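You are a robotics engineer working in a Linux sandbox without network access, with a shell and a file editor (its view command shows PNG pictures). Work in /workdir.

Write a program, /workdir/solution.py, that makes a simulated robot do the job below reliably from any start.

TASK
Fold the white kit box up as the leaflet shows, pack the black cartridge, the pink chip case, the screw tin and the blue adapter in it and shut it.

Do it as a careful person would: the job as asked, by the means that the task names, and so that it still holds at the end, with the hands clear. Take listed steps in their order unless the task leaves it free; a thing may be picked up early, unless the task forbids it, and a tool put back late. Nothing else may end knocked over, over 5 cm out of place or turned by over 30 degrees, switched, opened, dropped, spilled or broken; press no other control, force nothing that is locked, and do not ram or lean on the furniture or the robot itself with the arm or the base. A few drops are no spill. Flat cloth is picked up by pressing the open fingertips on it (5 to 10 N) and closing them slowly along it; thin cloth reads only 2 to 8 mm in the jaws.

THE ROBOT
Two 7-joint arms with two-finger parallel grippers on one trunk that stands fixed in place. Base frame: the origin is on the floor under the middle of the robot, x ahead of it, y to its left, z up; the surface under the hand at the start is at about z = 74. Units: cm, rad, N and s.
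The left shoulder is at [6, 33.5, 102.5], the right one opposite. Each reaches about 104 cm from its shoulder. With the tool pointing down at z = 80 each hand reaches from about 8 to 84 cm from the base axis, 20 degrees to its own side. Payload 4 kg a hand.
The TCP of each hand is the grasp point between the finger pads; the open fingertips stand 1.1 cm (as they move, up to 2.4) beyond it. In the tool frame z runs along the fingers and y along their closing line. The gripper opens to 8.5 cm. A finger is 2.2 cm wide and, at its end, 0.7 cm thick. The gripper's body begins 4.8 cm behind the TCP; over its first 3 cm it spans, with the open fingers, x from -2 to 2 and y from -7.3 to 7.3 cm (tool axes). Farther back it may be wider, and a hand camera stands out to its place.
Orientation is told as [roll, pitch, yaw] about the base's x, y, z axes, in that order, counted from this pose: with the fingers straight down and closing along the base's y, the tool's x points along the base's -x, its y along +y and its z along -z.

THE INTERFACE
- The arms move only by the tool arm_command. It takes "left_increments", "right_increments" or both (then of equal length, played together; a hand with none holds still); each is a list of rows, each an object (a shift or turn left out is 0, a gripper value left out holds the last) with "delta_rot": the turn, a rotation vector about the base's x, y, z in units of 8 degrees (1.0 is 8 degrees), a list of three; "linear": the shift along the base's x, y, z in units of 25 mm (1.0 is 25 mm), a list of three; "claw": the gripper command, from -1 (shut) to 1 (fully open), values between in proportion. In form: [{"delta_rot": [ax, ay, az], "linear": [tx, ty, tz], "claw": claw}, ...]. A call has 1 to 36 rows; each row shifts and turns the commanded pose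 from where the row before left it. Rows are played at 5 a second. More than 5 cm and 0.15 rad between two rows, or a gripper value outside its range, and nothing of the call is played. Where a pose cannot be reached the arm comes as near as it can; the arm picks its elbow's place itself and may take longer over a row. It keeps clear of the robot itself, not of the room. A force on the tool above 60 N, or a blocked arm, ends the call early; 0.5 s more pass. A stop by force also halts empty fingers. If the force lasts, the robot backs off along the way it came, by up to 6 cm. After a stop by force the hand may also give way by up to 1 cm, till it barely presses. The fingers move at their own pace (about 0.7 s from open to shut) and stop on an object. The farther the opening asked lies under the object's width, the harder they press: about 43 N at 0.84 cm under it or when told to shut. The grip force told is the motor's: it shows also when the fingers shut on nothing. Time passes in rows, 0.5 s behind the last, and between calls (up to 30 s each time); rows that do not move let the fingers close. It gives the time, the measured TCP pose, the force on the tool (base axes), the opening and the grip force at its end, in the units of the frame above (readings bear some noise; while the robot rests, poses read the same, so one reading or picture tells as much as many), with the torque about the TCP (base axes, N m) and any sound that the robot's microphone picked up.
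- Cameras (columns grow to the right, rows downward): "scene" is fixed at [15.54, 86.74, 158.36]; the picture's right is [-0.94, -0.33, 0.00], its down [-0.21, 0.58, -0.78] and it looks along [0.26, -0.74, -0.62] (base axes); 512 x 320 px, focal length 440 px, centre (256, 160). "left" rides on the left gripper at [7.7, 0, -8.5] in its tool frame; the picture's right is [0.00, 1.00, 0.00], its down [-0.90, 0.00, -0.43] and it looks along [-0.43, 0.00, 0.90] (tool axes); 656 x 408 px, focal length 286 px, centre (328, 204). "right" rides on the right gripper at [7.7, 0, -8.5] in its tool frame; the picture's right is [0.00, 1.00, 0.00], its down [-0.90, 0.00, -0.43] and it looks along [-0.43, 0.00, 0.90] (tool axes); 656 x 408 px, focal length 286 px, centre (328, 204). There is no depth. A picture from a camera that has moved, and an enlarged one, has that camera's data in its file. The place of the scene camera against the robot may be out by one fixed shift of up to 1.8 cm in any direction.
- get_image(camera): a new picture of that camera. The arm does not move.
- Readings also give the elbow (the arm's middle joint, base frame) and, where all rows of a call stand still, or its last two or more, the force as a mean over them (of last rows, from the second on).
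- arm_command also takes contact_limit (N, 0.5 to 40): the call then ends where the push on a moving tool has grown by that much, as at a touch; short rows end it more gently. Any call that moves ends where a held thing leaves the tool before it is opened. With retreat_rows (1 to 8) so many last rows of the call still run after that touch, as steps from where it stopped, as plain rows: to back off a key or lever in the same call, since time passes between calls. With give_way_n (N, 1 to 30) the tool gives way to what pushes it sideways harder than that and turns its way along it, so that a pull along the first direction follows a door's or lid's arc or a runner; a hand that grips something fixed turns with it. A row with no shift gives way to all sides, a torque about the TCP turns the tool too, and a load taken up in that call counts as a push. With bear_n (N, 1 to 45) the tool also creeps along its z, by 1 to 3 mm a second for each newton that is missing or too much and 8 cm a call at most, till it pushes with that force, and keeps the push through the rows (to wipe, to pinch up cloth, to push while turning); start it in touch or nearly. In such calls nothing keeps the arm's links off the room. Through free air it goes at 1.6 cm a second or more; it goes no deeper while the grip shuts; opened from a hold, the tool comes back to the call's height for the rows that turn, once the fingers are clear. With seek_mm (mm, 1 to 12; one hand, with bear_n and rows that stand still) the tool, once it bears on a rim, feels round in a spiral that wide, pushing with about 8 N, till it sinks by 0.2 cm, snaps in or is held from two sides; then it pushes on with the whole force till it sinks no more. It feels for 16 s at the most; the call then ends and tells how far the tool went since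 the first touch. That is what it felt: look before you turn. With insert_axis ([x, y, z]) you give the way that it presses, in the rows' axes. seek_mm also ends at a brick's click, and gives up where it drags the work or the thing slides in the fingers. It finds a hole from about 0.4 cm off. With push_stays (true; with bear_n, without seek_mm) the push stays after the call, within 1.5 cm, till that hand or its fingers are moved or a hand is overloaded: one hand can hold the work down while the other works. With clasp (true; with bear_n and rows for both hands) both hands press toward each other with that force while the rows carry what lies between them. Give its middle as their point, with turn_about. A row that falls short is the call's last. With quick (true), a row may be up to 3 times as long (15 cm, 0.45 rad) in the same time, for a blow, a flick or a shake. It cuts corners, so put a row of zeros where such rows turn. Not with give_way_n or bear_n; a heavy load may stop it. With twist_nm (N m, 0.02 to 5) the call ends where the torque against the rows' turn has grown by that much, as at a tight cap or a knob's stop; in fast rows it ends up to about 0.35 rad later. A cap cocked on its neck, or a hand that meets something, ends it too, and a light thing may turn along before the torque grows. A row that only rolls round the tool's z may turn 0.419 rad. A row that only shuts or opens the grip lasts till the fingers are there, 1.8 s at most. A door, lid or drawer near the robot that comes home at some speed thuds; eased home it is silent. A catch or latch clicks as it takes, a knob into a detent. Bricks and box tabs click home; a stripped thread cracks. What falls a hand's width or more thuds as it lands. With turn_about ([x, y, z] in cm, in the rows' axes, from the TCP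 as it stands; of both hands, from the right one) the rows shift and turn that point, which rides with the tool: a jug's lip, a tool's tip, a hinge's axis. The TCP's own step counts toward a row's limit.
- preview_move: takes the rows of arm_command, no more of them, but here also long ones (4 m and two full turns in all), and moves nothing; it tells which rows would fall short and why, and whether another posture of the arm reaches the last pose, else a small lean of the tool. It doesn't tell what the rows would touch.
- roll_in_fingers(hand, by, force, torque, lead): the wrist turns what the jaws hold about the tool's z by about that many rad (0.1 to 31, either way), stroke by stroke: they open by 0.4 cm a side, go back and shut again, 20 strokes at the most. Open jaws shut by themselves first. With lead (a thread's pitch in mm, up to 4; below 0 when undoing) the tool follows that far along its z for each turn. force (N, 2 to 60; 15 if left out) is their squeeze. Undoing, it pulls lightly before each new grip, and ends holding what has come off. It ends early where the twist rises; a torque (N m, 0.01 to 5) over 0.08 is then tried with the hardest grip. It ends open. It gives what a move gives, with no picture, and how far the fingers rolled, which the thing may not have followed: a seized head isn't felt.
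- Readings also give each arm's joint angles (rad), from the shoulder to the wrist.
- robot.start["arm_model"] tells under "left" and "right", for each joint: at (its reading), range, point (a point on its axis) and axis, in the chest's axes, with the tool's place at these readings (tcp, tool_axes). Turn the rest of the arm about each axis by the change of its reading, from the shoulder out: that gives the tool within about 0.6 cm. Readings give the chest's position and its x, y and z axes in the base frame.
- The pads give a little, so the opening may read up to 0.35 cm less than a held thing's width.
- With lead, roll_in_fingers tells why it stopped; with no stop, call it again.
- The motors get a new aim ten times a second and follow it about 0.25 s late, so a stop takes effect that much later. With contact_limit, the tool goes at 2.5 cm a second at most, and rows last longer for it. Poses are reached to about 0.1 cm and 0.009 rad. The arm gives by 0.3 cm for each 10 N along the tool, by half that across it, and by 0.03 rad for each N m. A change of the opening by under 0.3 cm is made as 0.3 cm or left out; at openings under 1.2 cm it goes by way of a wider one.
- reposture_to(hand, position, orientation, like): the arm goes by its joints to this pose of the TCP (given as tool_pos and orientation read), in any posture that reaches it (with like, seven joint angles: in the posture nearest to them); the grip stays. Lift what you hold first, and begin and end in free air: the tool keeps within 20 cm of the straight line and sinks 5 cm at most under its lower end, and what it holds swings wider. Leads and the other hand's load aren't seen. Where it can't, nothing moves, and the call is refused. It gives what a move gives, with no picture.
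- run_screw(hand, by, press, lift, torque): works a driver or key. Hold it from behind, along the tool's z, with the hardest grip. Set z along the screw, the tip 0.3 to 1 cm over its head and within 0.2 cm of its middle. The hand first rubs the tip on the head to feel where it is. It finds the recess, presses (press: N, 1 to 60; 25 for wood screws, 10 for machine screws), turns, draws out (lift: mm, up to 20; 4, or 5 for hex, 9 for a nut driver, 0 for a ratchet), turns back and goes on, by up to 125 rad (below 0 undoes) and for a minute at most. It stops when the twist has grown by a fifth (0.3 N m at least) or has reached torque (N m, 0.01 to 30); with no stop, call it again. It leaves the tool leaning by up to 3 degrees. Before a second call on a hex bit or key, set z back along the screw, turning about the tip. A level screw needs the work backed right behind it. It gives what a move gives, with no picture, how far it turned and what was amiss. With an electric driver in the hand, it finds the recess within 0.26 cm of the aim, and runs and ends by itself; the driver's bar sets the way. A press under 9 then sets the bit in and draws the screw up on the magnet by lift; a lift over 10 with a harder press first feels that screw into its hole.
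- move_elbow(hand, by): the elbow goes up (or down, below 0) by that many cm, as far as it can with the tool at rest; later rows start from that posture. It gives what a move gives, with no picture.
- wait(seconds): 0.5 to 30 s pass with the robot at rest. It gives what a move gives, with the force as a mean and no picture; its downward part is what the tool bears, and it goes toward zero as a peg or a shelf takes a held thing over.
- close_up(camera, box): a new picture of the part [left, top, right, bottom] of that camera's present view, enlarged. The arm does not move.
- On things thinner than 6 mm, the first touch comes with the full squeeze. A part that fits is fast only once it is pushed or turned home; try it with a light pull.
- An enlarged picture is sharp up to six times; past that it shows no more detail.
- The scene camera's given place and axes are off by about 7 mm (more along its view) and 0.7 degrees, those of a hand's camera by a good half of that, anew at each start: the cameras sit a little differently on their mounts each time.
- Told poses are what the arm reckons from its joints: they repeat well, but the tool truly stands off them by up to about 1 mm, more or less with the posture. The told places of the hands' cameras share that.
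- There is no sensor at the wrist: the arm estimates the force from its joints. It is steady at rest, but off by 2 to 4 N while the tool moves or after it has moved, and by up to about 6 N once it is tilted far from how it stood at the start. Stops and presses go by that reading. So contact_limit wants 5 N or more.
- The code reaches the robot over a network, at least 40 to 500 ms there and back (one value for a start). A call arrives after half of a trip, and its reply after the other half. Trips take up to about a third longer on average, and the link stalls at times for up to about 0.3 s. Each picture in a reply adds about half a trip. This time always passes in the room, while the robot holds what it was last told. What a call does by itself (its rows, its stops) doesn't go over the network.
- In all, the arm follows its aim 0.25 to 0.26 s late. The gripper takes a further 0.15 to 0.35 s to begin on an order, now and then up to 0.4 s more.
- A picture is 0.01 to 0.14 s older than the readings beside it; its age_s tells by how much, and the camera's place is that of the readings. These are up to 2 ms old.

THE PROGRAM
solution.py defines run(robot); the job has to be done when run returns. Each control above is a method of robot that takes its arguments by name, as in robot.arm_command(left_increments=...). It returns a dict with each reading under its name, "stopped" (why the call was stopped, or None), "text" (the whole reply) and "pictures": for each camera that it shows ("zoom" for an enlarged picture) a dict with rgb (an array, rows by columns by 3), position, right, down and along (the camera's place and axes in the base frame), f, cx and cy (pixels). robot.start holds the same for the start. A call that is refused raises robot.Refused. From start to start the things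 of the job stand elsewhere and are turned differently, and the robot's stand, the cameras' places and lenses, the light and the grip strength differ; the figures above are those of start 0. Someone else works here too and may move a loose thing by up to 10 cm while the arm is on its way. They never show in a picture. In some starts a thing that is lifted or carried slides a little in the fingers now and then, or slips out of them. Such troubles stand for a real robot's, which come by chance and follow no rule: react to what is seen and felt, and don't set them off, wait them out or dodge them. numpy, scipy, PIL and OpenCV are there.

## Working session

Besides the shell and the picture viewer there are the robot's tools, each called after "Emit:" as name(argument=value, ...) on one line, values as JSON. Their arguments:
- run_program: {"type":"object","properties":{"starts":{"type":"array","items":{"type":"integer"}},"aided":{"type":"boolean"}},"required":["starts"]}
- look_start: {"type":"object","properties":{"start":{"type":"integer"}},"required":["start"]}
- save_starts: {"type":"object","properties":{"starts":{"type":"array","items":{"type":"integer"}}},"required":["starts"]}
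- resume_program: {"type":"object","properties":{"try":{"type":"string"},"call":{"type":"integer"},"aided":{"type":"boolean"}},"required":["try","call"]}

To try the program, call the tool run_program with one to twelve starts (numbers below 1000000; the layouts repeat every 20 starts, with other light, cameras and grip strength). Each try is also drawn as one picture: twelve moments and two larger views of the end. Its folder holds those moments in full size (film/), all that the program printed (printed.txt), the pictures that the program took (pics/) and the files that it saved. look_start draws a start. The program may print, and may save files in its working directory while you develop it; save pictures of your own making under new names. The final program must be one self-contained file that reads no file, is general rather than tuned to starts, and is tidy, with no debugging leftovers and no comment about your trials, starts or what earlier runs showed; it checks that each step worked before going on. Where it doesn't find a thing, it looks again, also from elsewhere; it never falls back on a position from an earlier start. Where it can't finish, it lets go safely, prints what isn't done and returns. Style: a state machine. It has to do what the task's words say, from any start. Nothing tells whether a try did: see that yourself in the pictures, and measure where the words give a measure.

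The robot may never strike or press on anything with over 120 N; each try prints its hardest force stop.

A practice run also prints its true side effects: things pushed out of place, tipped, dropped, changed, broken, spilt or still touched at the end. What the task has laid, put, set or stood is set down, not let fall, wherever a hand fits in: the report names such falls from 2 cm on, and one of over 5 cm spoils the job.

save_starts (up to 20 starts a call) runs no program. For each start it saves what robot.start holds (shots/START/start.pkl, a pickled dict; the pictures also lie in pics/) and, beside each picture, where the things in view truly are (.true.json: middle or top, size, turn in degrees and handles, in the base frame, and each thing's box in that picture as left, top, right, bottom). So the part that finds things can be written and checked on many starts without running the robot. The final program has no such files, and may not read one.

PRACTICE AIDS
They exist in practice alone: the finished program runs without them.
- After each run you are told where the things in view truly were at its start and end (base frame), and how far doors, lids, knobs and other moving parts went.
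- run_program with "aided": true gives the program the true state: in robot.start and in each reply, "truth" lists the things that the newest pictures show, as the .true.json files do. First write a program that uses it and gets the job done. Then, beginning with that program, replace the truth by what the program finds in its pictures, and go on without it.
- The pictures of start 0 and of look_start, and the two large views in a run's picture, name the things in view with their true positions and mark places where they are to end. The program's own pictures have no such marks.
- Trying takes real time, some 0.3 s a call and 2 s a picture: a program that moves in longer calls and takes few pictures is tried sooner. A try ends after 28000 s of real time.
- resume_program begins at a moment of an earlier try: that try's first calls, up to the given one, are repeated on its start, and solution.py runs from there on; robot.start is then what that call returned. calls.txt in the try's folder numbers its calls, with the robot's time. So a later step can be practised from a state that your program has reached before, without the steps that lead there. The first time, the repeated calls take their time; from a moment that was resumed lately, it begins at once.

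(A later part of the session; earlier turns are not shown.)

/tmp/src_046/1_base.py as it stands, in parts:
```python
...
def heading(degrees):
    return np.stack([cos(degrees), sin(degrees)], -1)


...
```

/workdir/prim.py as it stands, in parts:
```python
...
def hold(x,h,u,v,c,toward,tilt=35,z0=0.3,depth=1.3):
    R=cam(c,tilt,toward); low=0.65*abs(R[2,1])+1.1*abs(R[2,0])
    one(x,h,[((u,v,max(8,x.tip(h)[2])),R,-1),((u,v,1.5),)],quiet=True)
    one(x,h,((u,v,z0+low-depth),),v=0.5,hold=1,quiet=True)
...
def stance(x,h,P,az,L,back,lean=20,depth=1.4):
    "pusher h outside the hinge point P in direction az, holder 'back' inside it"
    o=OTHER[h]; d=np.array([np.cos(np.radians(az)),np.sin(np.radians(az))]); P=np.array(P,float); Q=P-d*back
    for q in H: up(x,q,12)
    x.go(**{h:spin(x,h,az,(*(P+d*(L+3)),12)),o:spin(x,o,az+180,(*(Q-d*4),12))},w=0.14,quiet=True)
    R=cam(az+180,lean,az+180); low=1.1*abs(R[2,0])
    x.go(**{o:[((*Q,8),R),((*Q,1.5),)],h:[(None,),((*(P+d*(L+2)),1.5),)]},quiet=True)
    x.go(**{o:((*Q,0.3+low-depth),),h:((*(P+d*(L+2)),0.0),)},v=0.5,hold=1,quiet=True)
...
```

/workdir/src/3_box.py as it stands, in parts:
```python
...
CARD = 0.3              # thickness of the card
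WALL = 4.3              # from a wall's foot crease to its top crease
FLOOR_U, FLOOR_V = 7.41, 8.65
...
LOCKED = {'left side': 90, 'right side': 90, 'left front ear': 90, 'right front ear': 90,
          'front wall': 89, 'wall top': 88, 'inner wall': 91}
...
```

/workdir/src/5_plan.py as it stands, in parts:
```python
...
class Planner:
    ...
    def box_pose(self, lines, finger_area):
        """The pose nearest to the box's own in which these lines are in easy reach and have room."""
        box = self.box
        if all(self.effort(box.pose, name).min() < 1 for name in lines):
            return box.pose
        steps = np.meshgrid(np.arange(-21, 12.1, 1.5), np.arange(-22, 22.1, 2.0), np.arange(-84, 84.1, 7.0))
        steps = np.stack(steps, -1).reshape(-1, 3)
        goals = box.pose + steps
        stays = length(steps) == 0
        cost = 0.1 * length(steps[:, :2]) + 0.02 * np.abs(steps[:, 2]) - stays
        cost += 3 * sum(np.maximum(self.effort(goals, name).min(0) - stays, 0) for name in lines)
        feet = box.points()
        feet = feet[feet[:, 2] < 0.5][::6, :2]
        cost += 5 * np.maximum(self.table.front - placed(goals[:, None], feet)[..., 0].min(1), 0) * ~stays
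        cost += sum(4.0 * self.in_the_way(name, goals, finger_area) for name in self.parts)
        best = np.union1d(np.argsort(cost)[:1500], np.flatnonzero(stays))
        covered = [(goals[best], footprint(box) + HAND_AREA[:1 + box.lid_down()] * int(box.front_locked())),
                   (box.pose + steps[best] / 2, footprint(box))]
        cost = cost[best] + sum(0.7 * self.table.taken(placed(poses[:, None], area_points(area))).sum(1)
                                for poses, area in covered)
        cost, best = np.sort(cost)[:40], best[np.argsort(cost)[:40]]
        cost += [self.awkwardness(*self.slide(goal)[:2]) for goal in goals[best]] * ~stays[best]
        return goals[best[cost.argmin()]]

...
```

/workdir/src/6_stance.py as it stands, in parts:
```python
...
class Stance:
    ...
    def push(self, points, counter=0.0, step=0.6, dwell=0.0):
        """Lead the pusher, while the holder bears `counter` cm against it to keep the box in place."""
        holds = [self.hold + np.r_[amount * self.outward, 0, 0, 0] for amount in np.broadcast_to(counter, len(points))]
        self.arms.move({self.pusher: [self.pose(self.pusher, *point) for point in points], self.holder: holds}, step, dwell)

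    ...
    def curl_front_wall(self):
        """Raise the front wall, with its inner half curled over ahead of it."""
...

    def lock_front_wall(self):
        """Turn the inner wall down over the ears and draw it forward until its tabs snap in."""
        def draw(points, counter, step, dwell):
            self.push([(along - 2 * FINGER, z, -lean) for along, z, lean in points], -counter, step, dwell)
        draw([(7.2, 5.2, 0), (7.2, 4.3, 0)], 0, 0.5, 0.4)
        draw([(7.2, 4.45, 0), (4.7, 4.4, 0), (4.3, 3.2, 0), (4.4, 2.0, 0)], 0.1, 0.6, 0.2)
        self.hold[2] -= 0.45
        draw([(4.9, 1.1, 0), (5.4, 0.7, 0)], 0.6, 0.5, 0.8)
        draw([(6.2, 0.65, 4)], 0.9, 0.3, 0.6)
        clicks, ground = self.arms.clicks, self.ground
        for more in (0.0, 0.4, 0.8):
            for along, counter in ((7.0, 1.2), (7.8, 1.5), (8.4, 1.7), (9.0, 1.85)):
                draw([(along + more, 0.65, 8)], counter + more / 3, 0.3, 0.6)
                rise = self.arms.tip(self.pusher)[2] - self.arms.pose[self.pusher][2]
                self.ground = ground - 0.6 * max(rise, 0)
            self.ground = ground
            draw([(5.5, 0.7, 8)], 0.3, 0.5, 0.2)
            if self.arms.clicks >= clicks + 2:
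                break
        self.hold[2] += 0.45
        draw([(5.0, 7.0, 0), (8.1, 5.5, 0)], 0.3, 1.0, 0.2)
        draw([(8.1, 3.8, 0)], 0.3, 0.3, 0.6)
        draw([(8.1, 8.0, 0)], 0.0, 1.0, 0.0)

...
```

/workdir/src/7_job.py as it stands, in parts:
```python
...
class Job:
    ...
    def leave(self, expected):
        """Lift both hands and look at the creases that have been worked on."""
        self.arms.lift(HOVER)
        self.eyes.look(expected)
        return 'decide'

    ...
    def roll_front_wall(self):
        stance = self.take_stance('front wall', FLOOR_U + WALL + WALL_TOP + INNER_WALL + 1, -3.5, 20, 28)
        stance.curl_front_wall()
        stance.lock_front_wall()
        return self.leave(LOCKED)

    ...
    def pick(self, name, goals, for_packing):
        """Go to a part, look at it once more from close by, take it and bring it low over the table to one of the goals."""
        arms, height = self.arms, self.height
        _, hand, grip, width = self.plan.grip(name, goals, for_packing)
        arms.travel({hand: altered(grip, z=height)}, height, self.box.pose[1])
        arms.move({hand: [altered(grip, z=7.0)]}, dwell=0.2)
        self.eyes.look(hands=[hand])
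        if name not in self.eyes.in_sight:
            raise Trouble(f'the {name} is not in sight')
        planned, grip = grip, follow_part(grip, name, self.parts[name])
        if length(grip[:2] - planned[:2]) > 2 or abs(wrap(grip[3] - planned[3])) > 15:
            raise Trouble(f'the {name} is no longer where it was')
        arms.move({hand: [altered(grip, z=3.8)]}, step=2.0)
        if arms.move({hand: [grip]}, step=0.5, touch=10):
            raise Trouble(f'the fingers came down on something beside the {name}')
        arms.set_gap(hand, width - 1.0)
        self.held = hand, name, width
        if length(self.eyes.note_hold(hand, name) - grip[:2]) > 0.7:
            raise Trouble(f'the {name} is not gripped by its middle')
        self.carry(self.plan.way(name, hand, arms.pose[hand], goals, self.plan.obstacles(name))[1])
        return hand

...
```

```bash
cd /workdir; python3 - <<'E'
def sub(f,a,b):
    s=open(f).read(); assert s.count(a)==1,(f,a,s.count(a)); open(f,'w').write(s.replace(a,b))
P='src/5_plan.py'
sub(P,"+ 0.02 * np.abs(steps[:, 2]) - stays","+ 0.04 * np.abs(steps[:, 2]) - stays")
sub(P,"- stays, 0)","- 0.5 - 0.5 * stays, 0)")
E
./build stub; python3 v/dry.py | sed 's/\[l r\] //' | cut -c1-170; cat > /tmp/stop.py <<'E'
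STOP = lambda job, name: name not in ('survey','decide','recover','roll the front wall')
E
V=1 ./build stub /tmp/stop.py
```

```text
0 [ 43.8  -5.9 -10. ] park blue3 [l r l] SL(a wi)[ 37.8  -3.9 -24. ] [l r r0.4 r l r] l1 l0 r1 r1 2s
1 [ 48.1   2.3 -35. ] [l r l] park scre15 SL(a wi)[ 40.6  -1.7 -28. ] [l r0.9 r r0.1 l r0.1] l1 l1 r0 r0 3s
2 [40.   1.7 20. ] [l r r] SL(a wi)[40.   1.7 27. ] [l0.4 r l l0.1 l l0.1] l0 l1 r0 r1 2s
3 [46.3 -1.2  7. ] [l r r] park scre8 SL(a wi)[ 40.3  -1.2 -28. ] [l r0.4 r r0.6 l r0.6] l1 l0 r1 l1 3s
4 [44.4  4.5  2. ] [l r r] SL(a wi)[38.4  2.5 23. ] [l r l0.7 l l l] l2 l1 r0 r0 2s
5 [42.6 -6.8 11. ] park blue3 [l r r] SL(a wi)[ 39.6  -0.8 -24. ] [l r r0.5 r0.3 l r0.3] l0 l0 r1 r0 2s
6 [ 41.1   6.1 106. ] [r l] [r l0.6 r] [r l l0.4 l1.2 l l1.0] l0 l0 r1 r1 3s
7 [53.7 -4.5  0. ] SL(ears)[ 55.2  -6.5 -14. ] [l0.6 r l0.8] SL(a wi)[ 47.7  15.5 -70. ] [l2.1 r r r l r] l0 (4) l13 r1 r1 4s
8 [ 53.6  -8.6 -20. ] SL(ears)[ 53.6  -8.6 -13. ] [l r l] SL(a wi)[ 46.1 -16.6  57. ] [l r0.4 l l l l] l2 l1 r1 r1 3s
9 [ 37.9 -13.  -12. ] SL(ears)[ 42.4  -9.  -33. ] [l r0.1 l] SL(a wi)[ 36.4  -5.  -33. ] [l r0.5 r r0.1 l r] l1 r0 r1 l2 3s
10 [ 44.5  -4.  -36. ] [l r l] SL(a wi)[ 37.  -2. -22.] [l r r0.4 r l r] l0 l1 r0 r0 2s
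11 [41.9 -1.6  0. ] park blue2 [l r l] SL(a wi)[ 35.9  -1.6 -21. ] [l r r0.2 r0.1 l r0.1] l1 l0 l0 l1 2s
12 [45.1  3.5 99. ] [r l0.3] park pink3 SL(ears)[42.1  3.5 71. ] [l r0.6 r] SL(a wi)[40.6 -8.5 78. ] [l r l l l l] l1 l1 r1 r1 3s
13 [49.2 -6.2 -9. ] [l r l] SL(a wi)[ 41.7   9.8 -79. ] [l r r r l r] r1 l2 r1 r1 2s
14 [51.9 -6.9 17. ] SL(ears)[51.9 -4.9 24. ] [l r r0.5] SL(a wi)[ 45.9 -16.9  59. ] [l r0.1 l l l l] l1 l1 r2 r1 3s
15 [41.4 -2.5 25. ] [l r r] SL(a wi)[36.9 -0.5 18. ] [l r l1.2 l0.6 l l0.5] l1 r1 r0 r1 4s
16 [ 48.2  -5.9 -16. ] [l r l] SL(a wi)[42.2  0.1 26. ] [l1.0 r l0.7 l0.4 l l0.4] l0 l1 r1 r1 2s
17 [44.6 -3.1 15. ] [l r r] SL(a wi)[ 44.6 -13.1  64. ] [l r0.5 l l l l] l1 l2 r1 r1 2s
18 [ 49.4 -14.6  29. ] SL(ears)[ 49.4 -14.6  36. ] [l r r0.4] park pink7 SL(a wi)[ 46.4 -16.6  64. ] [l r0.5 l l l0.2 l] l1 r2 l1 r1 4s
19 [ 39.9 -13.1  -8. ] SL(ears)[ 44.4 -13.1  -8. ] [l r0.5 l] SL(a wi)[ 36.9  -5.1 -29. ] [l r0.5 r r l r] r1 l0 r0 r1 3s
```

Emit:
resume_program(try="046_start1", call=111, aided=true)

```text
start 1: the program ran to its end; ended at 522 s after 165 calls; force stops 0; side effects: none; picture: runs/047_start1/film.png
truly, at the start (base frame, cm): white kit box middle [48.1, 2.3, 74.1], turned -125.0 degrees; black cartridge middle [74.3, 20.2, 74.9], turned 146.0 degrees; white kit box inside top [48.2, 2.2, 74.3], turned -125.0 degrees; pink chip case middle [52.9, 23.6, 75.0], turned -84.0 degrees; screw tin middle [49.2, -18.5, 75.0], turned 178.0 degrees; blue adapter middle [41.7, -22.3, 74.8], turned -99.0 degrees; white kit box right back ear middle [49.8, -12.0, 74.1], turned to 0.0 degrees (shut 90.0, open 0.0); white kit box right lid wing middle [58.0, -16.5, 74.1], turned to 0.0 degrees (shut 90.0, open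 0.0); white kit box back wall middle [55.9, -3.2, 74.1], turned to -0.0 degrees (shut 90.0, open 0.0); white kit box right side middle [41.9, -6.6, 74.1], turned to 0.0 degrees (shut 90.0, open 0.0); white kit box lid middle [63.4, -8.3, 74.1], turned to 0.0 degrees (shut 90.0, open 0.0); white kit box left front ear middle [46.2, 16.7, 74.1], turned to -0.0 degrees (shut 90.0, open 0.0); joystick cover middle [54.5, -38.0, 76.3], turned -88.0 degrees; fire button middle [42.5, -34.5, 75.4], turned -90.0 degrees; white kit box lid flap middle [70.5, -13.2, 74.1], turned to 0.0 degrees (shut 90.0, open 0.0); white kit box left side middle [54.2, 11.2, 74.1], turned to 0.0 degrees (shut 90.0, open 0.0)
truly, at the end (base frame, cm): white kit box middle [50.4, 2.2, 74.1], turned -123.0 degrees; black cartridge middle [74.3, 20.2, 74.9], turned 146.0 degrees; white kit box inside top [50.5, 2.1, 74.3], turned -123.0 degrees; pink chip case middle [52.9, 23.6, 75.0], turned -84.0 degrees; screw tin middle [49.2, -18.5, 75.0], turned 178.0 degrees; blue adapter middle [41.7, -22.3, 74.8], turned -99.0 degrees; white kit box inner wall middle [41.6, 7.8, 78.4], turned to 53.0 degrees (shut 90.0, open 0.0); white kit box wall top middle [40.8, 8.4, 76.3], turned to 43.9 degrees (shut 90.0, open 0.0); white kit box right back ear middle [53.2, -7.3, 76.6], turned to 80.1 degrees (shut 90.0, open 0.0); white kit box right front ear middle [40.6, 1.0, 76.6], turned to 79.6 degrees (shut 90.0, open 0.0); white kit box left front ear middle [47.4, 11.6, 76.7], turned to 79.6 degrees (shut 90.0, open 0.0); white kit box left back ear middle [60.2, 3.7, 76.6], turned to 80.4 degrees (shut 90.0, open 0.0); white kit box front wall middle [42.5, 7.3, 75.1], turned to 25.4 degrees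 (shut 90.0, open 0.0); white kit box right side middle [45.6, -5.3, 76.3], turned to 82.4 degrees (shut 90.0, open 0.0); white kit box left side middle [55.2, 9.8, 76.3], turned to 82.0 degrees (shut 90.0, open 0.0); white kit box back wall middle [58.5, -2.9, 74.2], turned to 0.0 degrees (shut 90.0, open 0.0)
truly, parts that move: white kit box right back ear turns from 90 (shut) to 0 (open) degrees: 0 at the start, -23.8 to 145.6 on the way, 80.1 at the end; white kit box right lid wing turns from 90 (shut) to 0 (open) degrees: 0 at the start, 0 to 0 on the way, -0 at the end; white kit box back wall turns from 90 (shut) to 0 (open) degrees: -0 at the start, -0 to 0.7 on the way, 0 at the end; white kit box right side turns from 90 (shut) to 0 (open) degrees: 0 at the start, 0 to 144.7 on the way, 82.4 at the end; white kit box lid turns from 90 (shut) to 0 (open) degrees: 0 at the start, -0.2 to 0 on the way, -0.2 at the end; white kit box left front ear turns from 90 (shut) to 0 (open) degrees: -0 at the start, -21.6 to 145.1 on the way, 79.6 at the end; white kit box lid flap turns from 90 (shut) to 0 (open) degrees: 0 at the start, 0 to 0 on the way, 0 at the end; white kit box left side turns from 90 (shut) to 0 (open) degrees: 0 at the start, 0 to 143.9 on the way, 82 at the end
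#16 survey: SL=85 SR=85 fl=83 fr=83 bl=81 br=80 F=52 T=53 I=62 box(48.5 2.6 0.1 y-34) black(74.3 20.2 0.9 y-124) pink(52.9 23.6 1.0 y6) screw(49.2 -18.5 1.0 y-92) blue(41.7 -22.3 0.8 y-9)
#53 roll the front wall: SL=82 SR=83 fl=80 fr=80 F=27 T=44 I=51 box(49.1 2.5 0.1 y-34)
#90 roll the front wall: box(49.6 2.3 0.1 y-33)
#127 roll the front wall: F=25 I=52 box(50.1 2.2 0.1 y-33)
#164 roll the front wall:
Not done: gave up at 'roll the front wall'. The next step would be to roll the front wall; not packed: black cartridge, pink chip case, screw tin, blue adapter; the lid is not shut.
calls 165 clock 522.0
```

```bash
cd /workdir; awk '/== roll the front/{c++} c==1' runs/047_start1/log.txt | cut -c1-150 | sed -n 5,22p
```

```text
#22 L[-18.6 0.0 -0.01|1 -2 4] R[4.4 -0.0 0.59|-2 -9 23] 
#24 L[-16.8 -0.0 0.15|-0 0 -1] R[4.4 0.0 0.58|2 -10 28] 
#25 L[-15.3 -0.1 2.60|-1 1 0] R[4.4 0.1 0.56|2 -9 28] 
#26 L[-12.8 0.0 4.08|-1 0 1] R[4.4 0.1 0.56|1 -9 28] 
#27 L[-10.4 0.0 5.78|-2 -0 1] R[4.4 0.1 0.56|-1 -8 28] 
#28 L[-6.5 0.0 5.79|-2 -1 0] R[4.4 0.1 0.56|-3 -8 28] 
#29 L[-5.9 0.0 4.77|1 -0 6] R[4.4 0.1 0.56|-2 -7 28]  SL=89 SR=89 fl=86 fr=86 F=53 I=68
#30 L[-3.3 -0.0 2.12|-0 -1 1] R[4.5 0.2 0.57|-4 -8 29]  SL=85 SR=85 fl=83 fr=83 F=51 I=62
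#31 L[-4.4 -0.0 0.85|0 -2 -0] R[4.5 0.3 0.57|-10 -10 37] 
#32 L[-5.1 -0.0 0.83|-0 -2 1] R[4.6 0.3 0.57|-11 -9 37]  fl=80 fr=80 F=46 box(48.9 2.8 0.1 y-34)
#33 L[-5.9 0.0 0.92|1 -0 0] R[4.7 0.4 0.59|-13 -8 37]  SL=82 SR=83 F=40
#34 L[-6.6 0.1 0.83|1 2 -0] R[4.9 0.5 0.59|-14 -7 36]  F=29
#35 L[-7.2 0.0 0.84|0 1 2] R[5.0 0.5 0.59|-15 -7 36]  F=22 T=50 box(49.3 2.7 0.1 y-34)
#36 L[-7.9 0.1 0.86|1 0 1] R[5.4 0.6 0.60|-14 -6 34]  F=16 T=47 I=58
#37 L[-4.4 0.1 0.91|-0 1 1] R[5.4 0.6 0.57|3 -5 32]  F=32 box(49.7 2.6 0.1 y-34)
#38 L[-6.3 0.0 0.91|-1 0 1] R[5.4 0.6 0.59|-7 -6 33] 
#39 L[-7.1 0.0 0.89|3 -1 3] R[5.4 0.6 0.59|-10 -5 33]  F=23 I=56
#40 L[-7.7 -0.0 0.81|2 -1 3] R[5.4 0.6 0.56|-12 -5 34]  F=16
```

```bash
cd /workdir; python3 - <<'E'
def sub(f,a,b):
    s=open(f).read(); assert s.count(a)==1,(f,a,s.count(a)); open(f,'w').write(s.replace(a,b))
S='src/6_stance.py'; J='src/7_job.py'
sub(S,'''        draw([(7.2, 5.2, 0), (7.2, 4.3, 0)], 0, 0.5, 0.4)
        draw([(7.2, 4.45, 0), (4.7, 4.4, 0), (4.3, 3.2, 0), (4.4, 2.0, 0)], 0.1, 0.6, 0.2)
''','''        if sprung_back:
            draw([(19.5, 7.0, 0), (8.4, 7.0, 0)], 0, 2.0, 0.0)
            draw([(8.4, 5.5, 0), (8.4, 3.9, 0)], 0, 0.5, 0.4)
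            draw([(7.2, 3.9, 0)], -0.3, 0.3, 0.2)
            draw([(6.0, 4.0, 0)], -0.3, 0.3, 0.2)
        else:
            draw([(7.2, 5.2, 0), (7.2, 4.3, 0)], 0, 0.5, 0.4)
            draw([(7.2, 4.45, 0)], 0.1, 0.6, 0.0)
        draw([(4.7, 4.4, 0), (4.3, 3.2, 0), (4.4, 2.0, 0)], 0.1, 0.6, 0.2)
''')
sub(S,"def lock_front_wall(self):","def lock_front_wall(self, sprung_back):")
sub(J,'''        stance.curl_front_wall()
        stance.lock_front_wall()
''','''        sprung_back = self.box.angle['front wall'] > 40 and self.box.angle['wall top'] + self.box.angle['inner wall'] > 100
        if not sprung_back:
            stance.curl_front_wall()
        stance.lock_front_wall(sprung_back)
''')
E
cat > /tmp/stop.py <<'E'
STOP = lambda job, name: name not in ('survey','decide','recover','roll the front wall') or job.tried['roll the front wall']>1
E
V=1 ./build stub /tmp/stop.py
```

```text
(no output)
```

Emit:
resume_program(try="046_start1", call=111, aided=true)

```text
start 1: the program ran to its end; ended at 309 s after 51 calls; force stops 0; side effects: none; picture: runs/048_start1/film.png
truly, at the start (base frame, cm): white kit box middle [48.1, 2.3, 74.1], turned -125.0 degrees; black cartridge middle [74.3, 20.2, 74.9], turned 146.0 degrees; white kit box inside top [48.2, 2.2, 74.3], turned -125.0 degrees; pink chip case middle [52.9, 23.6, 75.0], turned -84.0 degrees; screw tin middle [49.2, -18.5, 75.0], turned 178.0 degrees; blue adapter middle [41.7, -22.3, 74.8], turned -99.0 degrees; white kit box right back ear middle [49.8, -12.0, 74.1], turned to 0.0 degrees (shut 90.0, open 0.0); white kit box right lid wing middle [58.0, -16.5, 74.1], turned to 0.0 degrees (shut 90.0, open 0.0); white kit box back wall middle [55.9, -3.2, 74.1],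 turned to -0.0 degrees (shut 90.0, open 0.0); white kit box right side middle [41.9, -6.6, 74.1], turned to 0.0 degrees (shut 90.0, open 0.0); white kit box lid middle [63.4, -8.3, 74.1], turned to 0.0 degrees (shut 90.0, open 0.0); white kit box left front ear middle [46.2, 16.7, 74.1], turned to -0.0 degrees (shut 90.0, open 0.0); joystick cover middle [54.5, -38.0, 76.3], turned -88.0 degrees; fire button middle [42.5, -34.5, 75.4], turned -90.0 degrees; white kit box lid flap middle [70.5, -13.2, 74.1], turned to 0.0 degrees (shut 90.0, open 0.0); white kit box left side middle [54.2, 11.2, 74.1], turned to 0.0 degrees (shut 90.0, open 0.0)
truly, at the end (base frame, cm): white kit box middle [49.0, 2.4, 74.1], turned -124.0 degrees; black cartridge middle [74.3, 20.2, 74.9], turned 146.0 degrees; white kit box inside top [49.2, 2.3, 74.3], turned -124.0 degrees; pink chip case middle [52.9, 23.6, 75.0], turned -84.0 degrees; screw tin middle [49.2, -18.5, 75.0], turned 178.0 degrees; blue adapter middle [41.7, -22.3, 74.8], turned -99.0 degrees; white kit box inner wall middle [40.4, 8.2, 78.5], turned to 50.8 degrees (shut 90.0, open 0.0); white kit box wall top middle [39.6, 8.7, 76.4], turned to 43.7 degrees (shut 90.0, open 0.0); white kit box right front ear middle [39.3, 1.4, 76.6], turned to 80.0 degrees (shut 90.0, open 0.0); white kit box front wall middle [41.2, 7.6, 75.1], turned to 26.7 degrees (shut 90.0, open 0.0); white kit box left front ear middle [46.2, 11.9, 76.6], turned to 79.2 degrees (shut 90.0, open 0.0); white kit box right back ear middle [51.7, -7.1, 76.6], turned to 80.4 degrees (shut 90.0, open 0.0); white kit box left back ear middle [58.9, 3.8, 76.6], turned to 80.7 degrees (shut 90.0, open 0.0); white kit box back wall middle [57.0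, -2.9, 74.2], turned to 0.0 degrees (shut 90.0, open 0.0); white kit box right side middle [44.1, -5.0, 76.3], turned to 82.7 degrees (shut 90.0, open 0.0); white kit box left side middle [54.0, 9.9, 76.3], turned to 82.3 degrees (shut 90.0, open 0.0)
truly, parts that move: white kit box right back ear turns from 90 (shut) to 0 (open) degrees: 0 at the start, 0 to 80.5 on the way, 80.4 at the end; white kit box right lid wing turns from 90 (shut) to 0 (open) degrees: 0 at the start, 0 to 0 on the way, -0 at the end; white kit box back wall turns from 90 (shut) to 0 (open) degrees: -0 at the start, -0 to 0.4 on the way, 0 at the end; white kit box right side turns from 90 (shut) to 0 (open) degrees: 0 at the start, 0 to 92.2 on the way, 82.7 at the end; white kit box lid turns from 90 (shut) to 0 (open) degrees: 0 at the start, -0.2 to 0 on the way, -0.2 at the end; white kit box left front ear turns from 90 (shut) to 0 (open) degrees: -0 at the start, -0 to 107.4 on the way, 79.2 at the end; white kit box lid flap turns from 90 (shut) to 0 (open) degrees: 0 at the start, 0 to 0 on the way, 0 at the end; white kit box left side turns from 90 (shut) to 0 (open) degrees: 0 at the start, 0 to 92.2 on the way, 82.3 at the end
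#16 survey: SL=85 SR=85 fl=83 fr=83 bl=81 br=80 F=52 T=53 I=62 box(48.5 2.6 0.1 y-34) black(74.3 20.2 0.9 y-124) pink(52.9 23.6 1.0 y6) screw(49.2 -18.5 1.0 y-92) blue(41.7 -22.3 0.8 y-9)
#51 roll the front wall: SL=82 SR=83 fl=79 fr=80 F=27 T=44 I=51 box(49.0 2.4 0.1 y-34)
calls 51 clock 308.7
```

```bash
cd /workdir; awk '/== roll the front/{c++} c==1' runs/048_start1/log.txt | cut -c1-150 | sed -n 6,30p
```

```text
#24 L[-7.3 0.1 7.16|-1 0 -0] R[4.4 0.0 0.59|-2 -9 28] 
#25 L[-7.0 0.1 4.52|1 1 10] R[4.4 0.1 0.56|-2 -9 28]  SL=90 SR=90 fl=87 fr=87 F=55 I=70
#26 L[-6.4 0.1 4.51|-7 2 13] R[4.4 0.1 0.56|0 -9 28]  fl=102 fr=102 F=61 T=59 I=63
#27 L[-5.0 0.1 4.43|-4 2 8] R[4.4 0.1 0.56|0 -9 28]  SL=92 SR=92 fl=107 fr=107 F=66
#28 L[-3.3 0.1 2.06|-1 -1 1] R[4.4 0.1 0.56|-3 -9 28]  SL=85 SR=85 fl=84 fr=84 F=50 T=54
#29 L[-4.3 0.1 0.80|1 0 -0] R[4.5 0.2 0.57|-9 -10 35] 
#30 L[-5.1 0.1 0.85|0 -1 0] R[4.7 0.3 0.58|-10 -9 34]  SR=83 fl=79 fr=80 F=43 box(49.0 2.7 0.1 y-34)
#31 L[-5.9 0.1 0.97|2 0 2] R[4.7 0.4 0.58|-11 -8 33]  SL=82 F=38 T=52
#32 L[-6.7 0.2 0.89|2 0 0] R[5.0 0.5 0.59|-12 -6 33]  F=28 T=50 I=61
#33 L[-7.3 0.1 0.89|2 1 2] R[5.1 0.5 0.59|-14 -6 33]  F=22 T=49 box(49.4 2.6 0.1 y-34)
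#34 L[-7.9 0.2 0.87|2 -0 2] R[5.2 0.5 0.56|-14 -5 33]  F=17 I=58
#35 L[-4.5 0.2 0.97|-1 1 0] R[5.2 0.5 0.53|1 -4 31]  F=33
#36 L[-6.4 0.1 0.99|1 2 0] R[5.3 0.5 0.55|-9 -5 32]  F=32 I=57
#37 L[-7.2 0.1 0.85|1 1 2] R[5.3 0.5 0.55|-12 -4 32]  F=22 T=47
#38 L[-7.8 0.1 0.85|2 1 1] R[5.4 0.6 0.60|-14 -4 33]  F=17
#39 L[-8.4 0.1 0.87|1 -0 2] R[5.4 0.6 0.60|-14 -5 33]  F=13 I=55
#40 L[-4.6 0.1 0.98|-2 -0 1] R[5.4 0.6 0.56|3 -3 31]  F=29
#41 L[-6.8 0.1 0.98|2 0 0] R[5.4 0.6 0.58|-9 -3 32]  F=27
#42 L[-7.6 0.1 0.85|2 1 1] R[5.5 0.6 0.58|-12 -3 32]  F=17
#43 L[-8.2 0.0 0.81|0 1 2] R[5.5 0.6 0.61|-13 -5 33]  F=12 box(49.8 2.5 0.1 y-34)
#44 L[-8.9 0.1 0.87|0 0 0] R[5.6 0.6 0.59|-14 -4 33]  F=11 T=43 I=52
#45 L[-4.5 0.1 0.90|-1 -1 1] R[5.6 0.6 0.56|5 -1 29]  F=26
#46 L[-7.2 0.0 5.44|0 -0 1] R[5.5 0.6 0.58|5 1 23]  F=24
#47 L[-7.1 0.0 3.77|-2 -2 3] R[5.5 0.6 0.58|5 1 23] 
#48 L[-7.1 0.0 8.07|0 0 -2] R[5.4 0.6 0.59|7 1 22]  F=26
```

```bash
cd /workdir; python3 - <<'E'
def sub(f,a,b):
    s=open(f).read(); assert s.count(a)==1,(f,a,s.count(a)); open(f,'w').write(s.replace(a,b))
def cut(f,a,b,new):
    s=open(f).read(); i=s.index(a); j=s.index(b,i); open(f,'w').write(s[:i]+new+s[j:])
S='src/6_stance.py'; J='src/7_job.py'
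cut(S,"        if sprung_back:","        draw([(4.9, 1.1, 0)",'''        draw([(7.2, 4.3, 0)], 0, 0.5, 0.4)
        draw([(7.2, 4.45, 0), (4.7, 4.4, 0), (4.3, 3.2, 0), (4.4, 2.0, 0)], 0.1, 0.6, 0.2)
        self.hold[2] -= 0.45
''')
sub(S,'''dwell=0.2)

    def lock_front_wall(self, sprung_back):''','''dwell=0.2)
        self.push([(5.0, 5.2)], step=0.5)

    def right_front_wall(self, front):
        """Stand up a curled front wall that has sprung back, with the fingers' end on its top."""
        def on_top(angle, lean, depth):
            top = np.array([FLOOR_U, CARD / 2]) + (WALL + 0.45) * heading(angle + 4)
            return (*(top + heading(180 - lean) - depth * heading(90 - lean)), lean)
        self.push([(17, 8, 0), on_top(front, 35, -1.5)], step=2.0)
        self.push([on_top(angle, 35, 0.3) for angle in np.linspace(front, 90, 6)], 0.2, step=0.4, dwell=0.2)
        self.push([on_top(90, lean, 0.5) for lean in (35, 25, 15, 0)], 0.2, step=0.4, dwell=0.2)

    def lock_front_wall(self):''')
cut(J,"        sprung_back = self","        return self.leave(LOCKED)",'''        if self.box.angle['front wall'] > 40 and self.box.angle['wall top'] + self.box.angle['inner wall'] > 100:
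            stance.right_front_wall(self.box.angle['front wall'])
        else:
            stance.curl_front_wall()
        stance.lock_front_wall()
''')
E
V=1 ./build stub /tmp/stop.py
```

```text
(no output)
```

Emit:
resume_program(try="046_start1", call=111, aided=true)

```text
start 1: the program ran to its end; ended at 259 s after 28 calls; force stops 0; side effects: none; picture: runs/049_start1/film.png
truly, at the start (base frame, cm): white kit box middle [48.1, 2.3, 74.1], turned -125.0 degrees; black cartridge middle [74.3, 20.2, 74.9], turned 146.0 degrees; white kit box inside top [48.2, 2.2, 74.3], turned -125.0 degrees; pink chip case middle [52.9, 23.6, 75.0], turned -84.0 degrees; screw tin middle [49.2, -18.5, 75.0], turned 178.0 degrees; blue adapter middle [41.7, -22.3, 74.8], turned -99.0 degrees; white kit box right back ear middle [49.8, -12.0, 74.1], turned to 0.0 degrees (shut 90.0, open 0.0); white kit box right lid wing middle [58.0, -16.5, 74.1], turned to 0.0 degrees (shut 90.0, open 0.0); white kit box back wall middle [55.9, -3.2, 74.1], turned to -0.0 degrees (shut 90.0, open 0.0); white kit box right side middle [41.9, -6.6, 74.1], turned to 0.0 degrees (shut 90.0, open 0.0); white kit box lid middle [63.4, -8.3, 74.1], turned to 0.0 degrees (shut 90.0, open 0.0); white kit box left front ear middle [46.2, 16.7, 74.1], turned to -0.0 degrees (shut 90.0, open 0.0); joystick cover middle [54.5, -38.0, 76.3], turned -88.0 degrees; fire button middle [42.5, -34.5, 75.4], turned -90.0 degrees; white kit box lid flap middle [70.5, -13.2, 74.1], turned to 0.0 degrees (shut 90.0, open 0.0); white kit box left side middle [54.2, 11.2, 74.1], turned to 0.0 degrees (shut 90.0, open 0.0)
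truly, at the end (base frame, cm): white kit box middle [48.6, 2.6, 74.1], turned -124.0 degrees; black cartridge middle [74.3, 20.2, 74.9], turned 146.0 degrees; white kit box inside top [48.7, 2.5, 74.3], turned -124.0 degrees; pink chip case middle [52.9, 23.6, 75.0], turned -84.0 degrees; screw tin middle [49.2, -18.5, 75.0], turned 178.0 degrees; blue adapter middle [41.7, -22.3, 74.8], turned -99.0 degrees; white kit box wall top middle [40.3, 8.3, 77.9], turned to 52.9 degrees (shut 90.0, open 0.0); white kit box inner wall middle [42.1, 7.0, 78.7], turned to 61.9 degrees (shut 90.0, open 0.0); white kit box front wall middle [41.3, 7.6, 75.8], turned to 51.4 degrees (shut 90.0, open 0.0); white kit box right back ear middle [51.1, -6.9, 76.5], turned to 80.5 degrees (shut 90.0, open 0.0); white kit box left back ear middle [58.4, 3.8, 76.5], turned to 80.8 degrees (shut 90.0, open 0.0); white kit box right front ear middle [39.0, 1.7, 76.5], turned to 82.8 degrees (shut 90.0, open 0.0); white kit box left front ear middle [45.9, 11.9, 76.5], turned to 82.8 degrees (shut 90.0, open 0.0); white kit box back wall middle [56.5, -2.7, 74.2], turned to 0.1 degrees (shut 90.0, open 0.0); white kit box right side middle [43.6, -4.7, 76.3], turned to 84.5 degrees (shut 90.0, open 0.0); white kit box left side middle [53.6, 10.0, 76.3], turned to 84.5 degrees (shut 90.0, open 0.0)
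truly, parts that move: white kit box right back ear turns from 90 (shut) to 0 (open) degrees: 0 at the start, 0 to 80.5 on the way, 80.5 at the end; white kit box right lid wing turns from 90 (shut) to 0 (open) degrees: 0 at the start, 0 to 0 on the way, -0 at the end; white kit box back wall turns from 90 (shut) to 0 (open) degrees: -0 at the start, -0 to 0.2 on the way, 0.1 at the end; white kit box right side turns from 90 (shut) to 0 (open) degrees: 0 at the start, 0 to 84.6 on the way, 84.5 at the end; white kit box lid turns from 90 (shut) to 0 (open) degrees: 0 at the start, -0.2 to 0 on the way, -0.2 at the end; white kit box left front ear turns from 90 (shut) to 0 (open) degrees: -0 at the start, -0 to 82.9 on the way, 82.8 at the end; white kit box lid flap turns from 90 (shut) to 0 (open) degrees: 0 at the start, 0 to 0 on the way, 0 at the end; white kit box left side turns from 90 (shut) to 0 (open) degrees: 0 at the start, 0 to 84.6 on the way, 84.5 at the end
#16 survey: SL=85 SR=85 fl=83 fr=83 bl=81 br=80 F=52 T=53 I=62 box(48.5 2.6 0.1 y-34) black(74.3 20.2 0.9 y-124) pink(52.9 23.6 1.0 y6) screw(49.2 -18.5 1.0 y-92) blue(41.7 -22.3 0.8 y-9)
#24 roll the front wall:
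roll the front wall: the left hand could not reach its pose
#28 recover:
calls 28 clock 259.2
```

```bash
cd /workdir; awk '/== roll the front/{c++} c==1' runs/049_start1/log.txt | cut -c1-170 | sed -n 6,24p
```

```text
#24 L[-11.7 0.0 5.62|-0 -1 -1] R[4.5 0.0 0.58|-2 -8 28]    ! ['left hand out of reach, approached as far as the arm can: row 10 (row 10: joint 4 at its end (1 is at the s
!!  the left hand could not reach its pose
== recover None #24 t=257
#25 L[-11.7 0.1 11.99|-1 -1 -1|j7 64] R[4.4 -0.1 10.44|-0 -2 2|j7 -56] 
#26 R[4.4 -0.1 11.94|-1 -2 1|j7 -57] 
```

```bash
cd /workdir; python3 - <<'E'
def sub(f,a,b):
    s=open(f).read(); assert s.count(a)==1,(f,a,s.count(a)); open(f,'w').write(s.replace(a,b))
def cut(f,a,b,new):
    s=open(f).read(); i=s.index(a); j=s.index(b,i); open(f,'w').write(s[:i]+new+s[j:])
S='src/6_stance.py'; J='src/7_job.py'
cut(S,"    def right_front_wall","    def lock_front_wall",'''    def right_front_wall(self):
        """Stand up a curled front wall that has sprung back, and slide over its top."""
        self.push([(12, 2.6), (9, 3.4), (7.4, 3.9)], 0.2, dwell=0.2)
        for point in ((7.2, 4.5), (6.8, 4.7), (6.2, 4.7), (5.0, 4.6)):
            self.push([point], 0.2, step=0.3, dwell=0.2)

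''')
sub(J,"stance.right_front_wall(self.box.angle['front wall'])","stance.right_front_wall()")
E
V=1 ./build stub /tmp/stop.py
```

```text
(no output)
```

Emit:
resume_program(try="046_start1", call=111, aided=true)

```text
start 1: the program ran to its end; ended at 269 s after 33 calls; force stops 1, the hardest at 60 N; side effects: none; picture: runs/050_start1/film.png
truly, at the start (base frame, cm): white kit box middle [48.1, 2.3, 74.1], turned -125.0 degrees; black cartridge middle [74.3, 20.2, 74.9], turned 146.0 degrees; white kit box inside top [48.2, 2.2, 74.3], turned -125.0 degrees; pink chip case middle [52.9, 23.6, 75.0], turned -84.0 degrees; screw tin middle [49.2, -18.5, 75.0], turned 178.0 degrees; blue adapter middle [41.7, -22.3, 74.8], turned -99.0 degrees; white kit box right back ear middle [49.8, -12.0, 74.1], turned to 0.0 degrees (shut 90.0, open 0.0); white kit box right lid wing middle [58.0, -16.5, 74.1], turned to 0.0 degrees (shut 90.0, open 0.0); white kit box back wall middle [55.9, -3.2, 74.1], turned to -0.0 degrees (shut 90.0, open 0.0); white kit box right side middle [41.9, -6.6, 74.1], turned to 0.0 degrees (shut 90.0, open 0.0); white kit box lid middle [63.4, -8.3, 74.1], turned to 0.0 degrees (shut 90.0, open 0.0); white kit box left front ear middle [46.2, 16.7, 74.1], turned to -0.0 degrees (shut 90.0, open 0.0); joystick cover middle [54.5, -38.0, 76.3], turned -88.0 degrees; fire button middle [42.5, -34.5, 75.4], turned -90.0 degrees; white kit box lid flap middle [70.5, -13.2, 74.1], turned to 0.0 degrees (shut 90.0, open 0.0); white kit box left side middle [54.2, 11.2, 74.1], turned to 0.0 degrees (shut 90.0, open 0.0)
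truly, at the end (base frame, cm): white kit box middle [53.4, -0.3, 74.1], turned -122.0 degrees; black cartridge middle [74.3, 20.2, 74.9], turned 146.0 degrees; white kit box inside top [53.5, -0.4, 74.3], turned -122.0 degrees; pink chip case middle [52.9, 23.6, 75.0], turned -84.0 degrees; screw tin middle [49.2, -18.5, 75.0], turned 178.0 degrees; blue adapter middle [41.7, -22.3, 74.8], turned -99.0 degrees; white kit box inner wall middle [46.7, 4.0, 79.4], turned to 50.8 degrees (shut 90.0, open 0.0); white kit box wall top middle [45.1, 5.0, 78.0], turned to 43.8 degrees (shut 90.0, open 0.0); white kit box front wall middle [46.1, 4.3, 75.9], turned to 54.6 degrees (shut 90.0, open 0.0); white kit box right front ear middle [43.3, -2.3, 77.2], turned to 82.1 degrees (shut 90.0, open 0.0); white kit box left front ear middle [50.9, 9.7, 77.2], turned to 82.5 degrees (shut 90.0, open 0.0); white kit box left back ear middle [63.6, 1.9, 77.1], turned to 80.6 degrees (shut 90.0, open 0.0); white kit box right back ear middle [55.8, -10.5, 77.1], turned to 80.3 degrees (shut 90.0, open 0.0); white kit box left side middle [58.5, 7.7, 76.1], turned to 65.6 degrees (shut 90.0, open 0.0); white kit box right side middle [48.3, -8.4, 76.1], turned to 66.0 degrees (shut 90.0, open 0.0); white kit box back wall middle [61.5, -5.5, 74.2], turned to 0.0 degrees (shut 90.0, open 0.0)
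truly, parts that move: white kit box right back ear turns from 90 (shut) to 0 (open) degrees: 0 at the start, 0 to 80.5 on the way, 80.3 at the end; white kit box right lid wing turns from 90 (shut) to 0 (open) degrees: 0 at the start, 0 to 0 on the way, -0 at the end; white kit box back wall turns from 90 (shut) to 0 (open) degrees: -0 at the start, -0 to 1.1 on the way, 0 at the end; white kit box right side turns from 90 (shut) to 0 (open) degrees: 0 at the start, 0 to 84.6 on the way, 66 at the end; white kit box lid turns from 90 (shut) to 0 (open) degrees: 0 at the start, -0.2 to 0 on the way, -0.2 at the end; white kit box left front ear turns from 90 (shut) to 0 (open) degrees: -0 at the start, -0 to 124.7 on the way, 82.5 at the end; white kit box lid flap turns from 90 (shut) to 0 (open) degrees: 0 at the start, 0 to 0 on the way, 0 at the end; white kit box left side turns from 90 (shut) to 0 (open) degrees: 0 at the start, 0 to 84.6 on the way, 65.6 at the end
#16 survey: SL=85 SR=85 fl=83 fr=83 bl=81 br=80 F=52 T=53 I=62 box(48.5 2.6 0.1 y-34) black(74.3 20.2 0.9 y-124) pink(52.9 23.6 1.0 y6) screw(49.2 -18.5 1.0 y-92) blue(41.7 -22.3 0.8 y-9)
#30 roll the front wall: SL=61 SR=62 fl=125 fr=124 F=84 T=40 I=46 box(52.6 0.2 0.2 y-33)
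roll the front wall: a move was stopped (stopped in row 13 (left hand): the force on the tool passed its limit at 60 N (the readings are from after the stop); the commanded pose is now the measured one)
#33 recover: SL=66 SR=66 fl=82 fr=82 F=55 T=44 I=51 box(53.4 -0.3 0.1 y-32)
calls 33 clock 269.3
```

```bash
cd /workdir; awk '/== roll the front/{c++} c==1' runs/050_start1/log.txt | cut -c1-170 | sed -n 6,26p
```

```text
#24 L[-8.6 0.1 3.91|-5 0 -1] R[4.4 0.1 0.56|0 -9 27]  fl=93 fr=93 F=89 T=50 I=60
#25 L[-8.5 0.1 4.41|-6 -0 -3] R[4.4 0.1 0.56|1 -9 27]  fl=96 fr=96 F=91
#26 L[-8.4 0.1 4.60|-10 2 0] R[4.5 0.1 0.60|1 -9 27] 
#27 L[-8.1 0.1 4.62|-17 2 2] R[4.8 0.2 0.59|5 -5 26]  box(49.0 2.6 0.3 y-34 t1)
#28 L[-7.4 0.0 4.43|-24 1 4] R[5.5 0.3 0.55|12 -3 23]  box(49.6 2.2 0.1 y-33)
#29 L[-7.3 0.0 4.42|-24 1 9] R[5.6 0.3 0.55|10 -3 24] 
#30 L[-4.3 0.1 4.43|-2 -1 0] R[5.9 0.5 0.63|1 -2 4]  SL=61 SR=62 fl=125 fr=124 F=84 T=40 I=46 box(52.6 0.2 0.2 y-33)   ! ['stopped in row 13 (left hand): the force on the
!!  a move was stopped (stopped in row 13 (left hand): the force on the tool passed its limit at 60 N (the readings are from after the stop); the commanded pose is now th
== recover None #30 t=268
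#31 L[-4.3 0.1 11.91|-1 -1 -1|j7 142] R[5.9 0.5 11.89|-1 -1 -0|j7 -57]  SL=66 SR=66 fl=82 fr=82 F=55 T=44 I=51 box(53.4 -0.3 0.1 y-32)
== fold a side left #33 t=269
```

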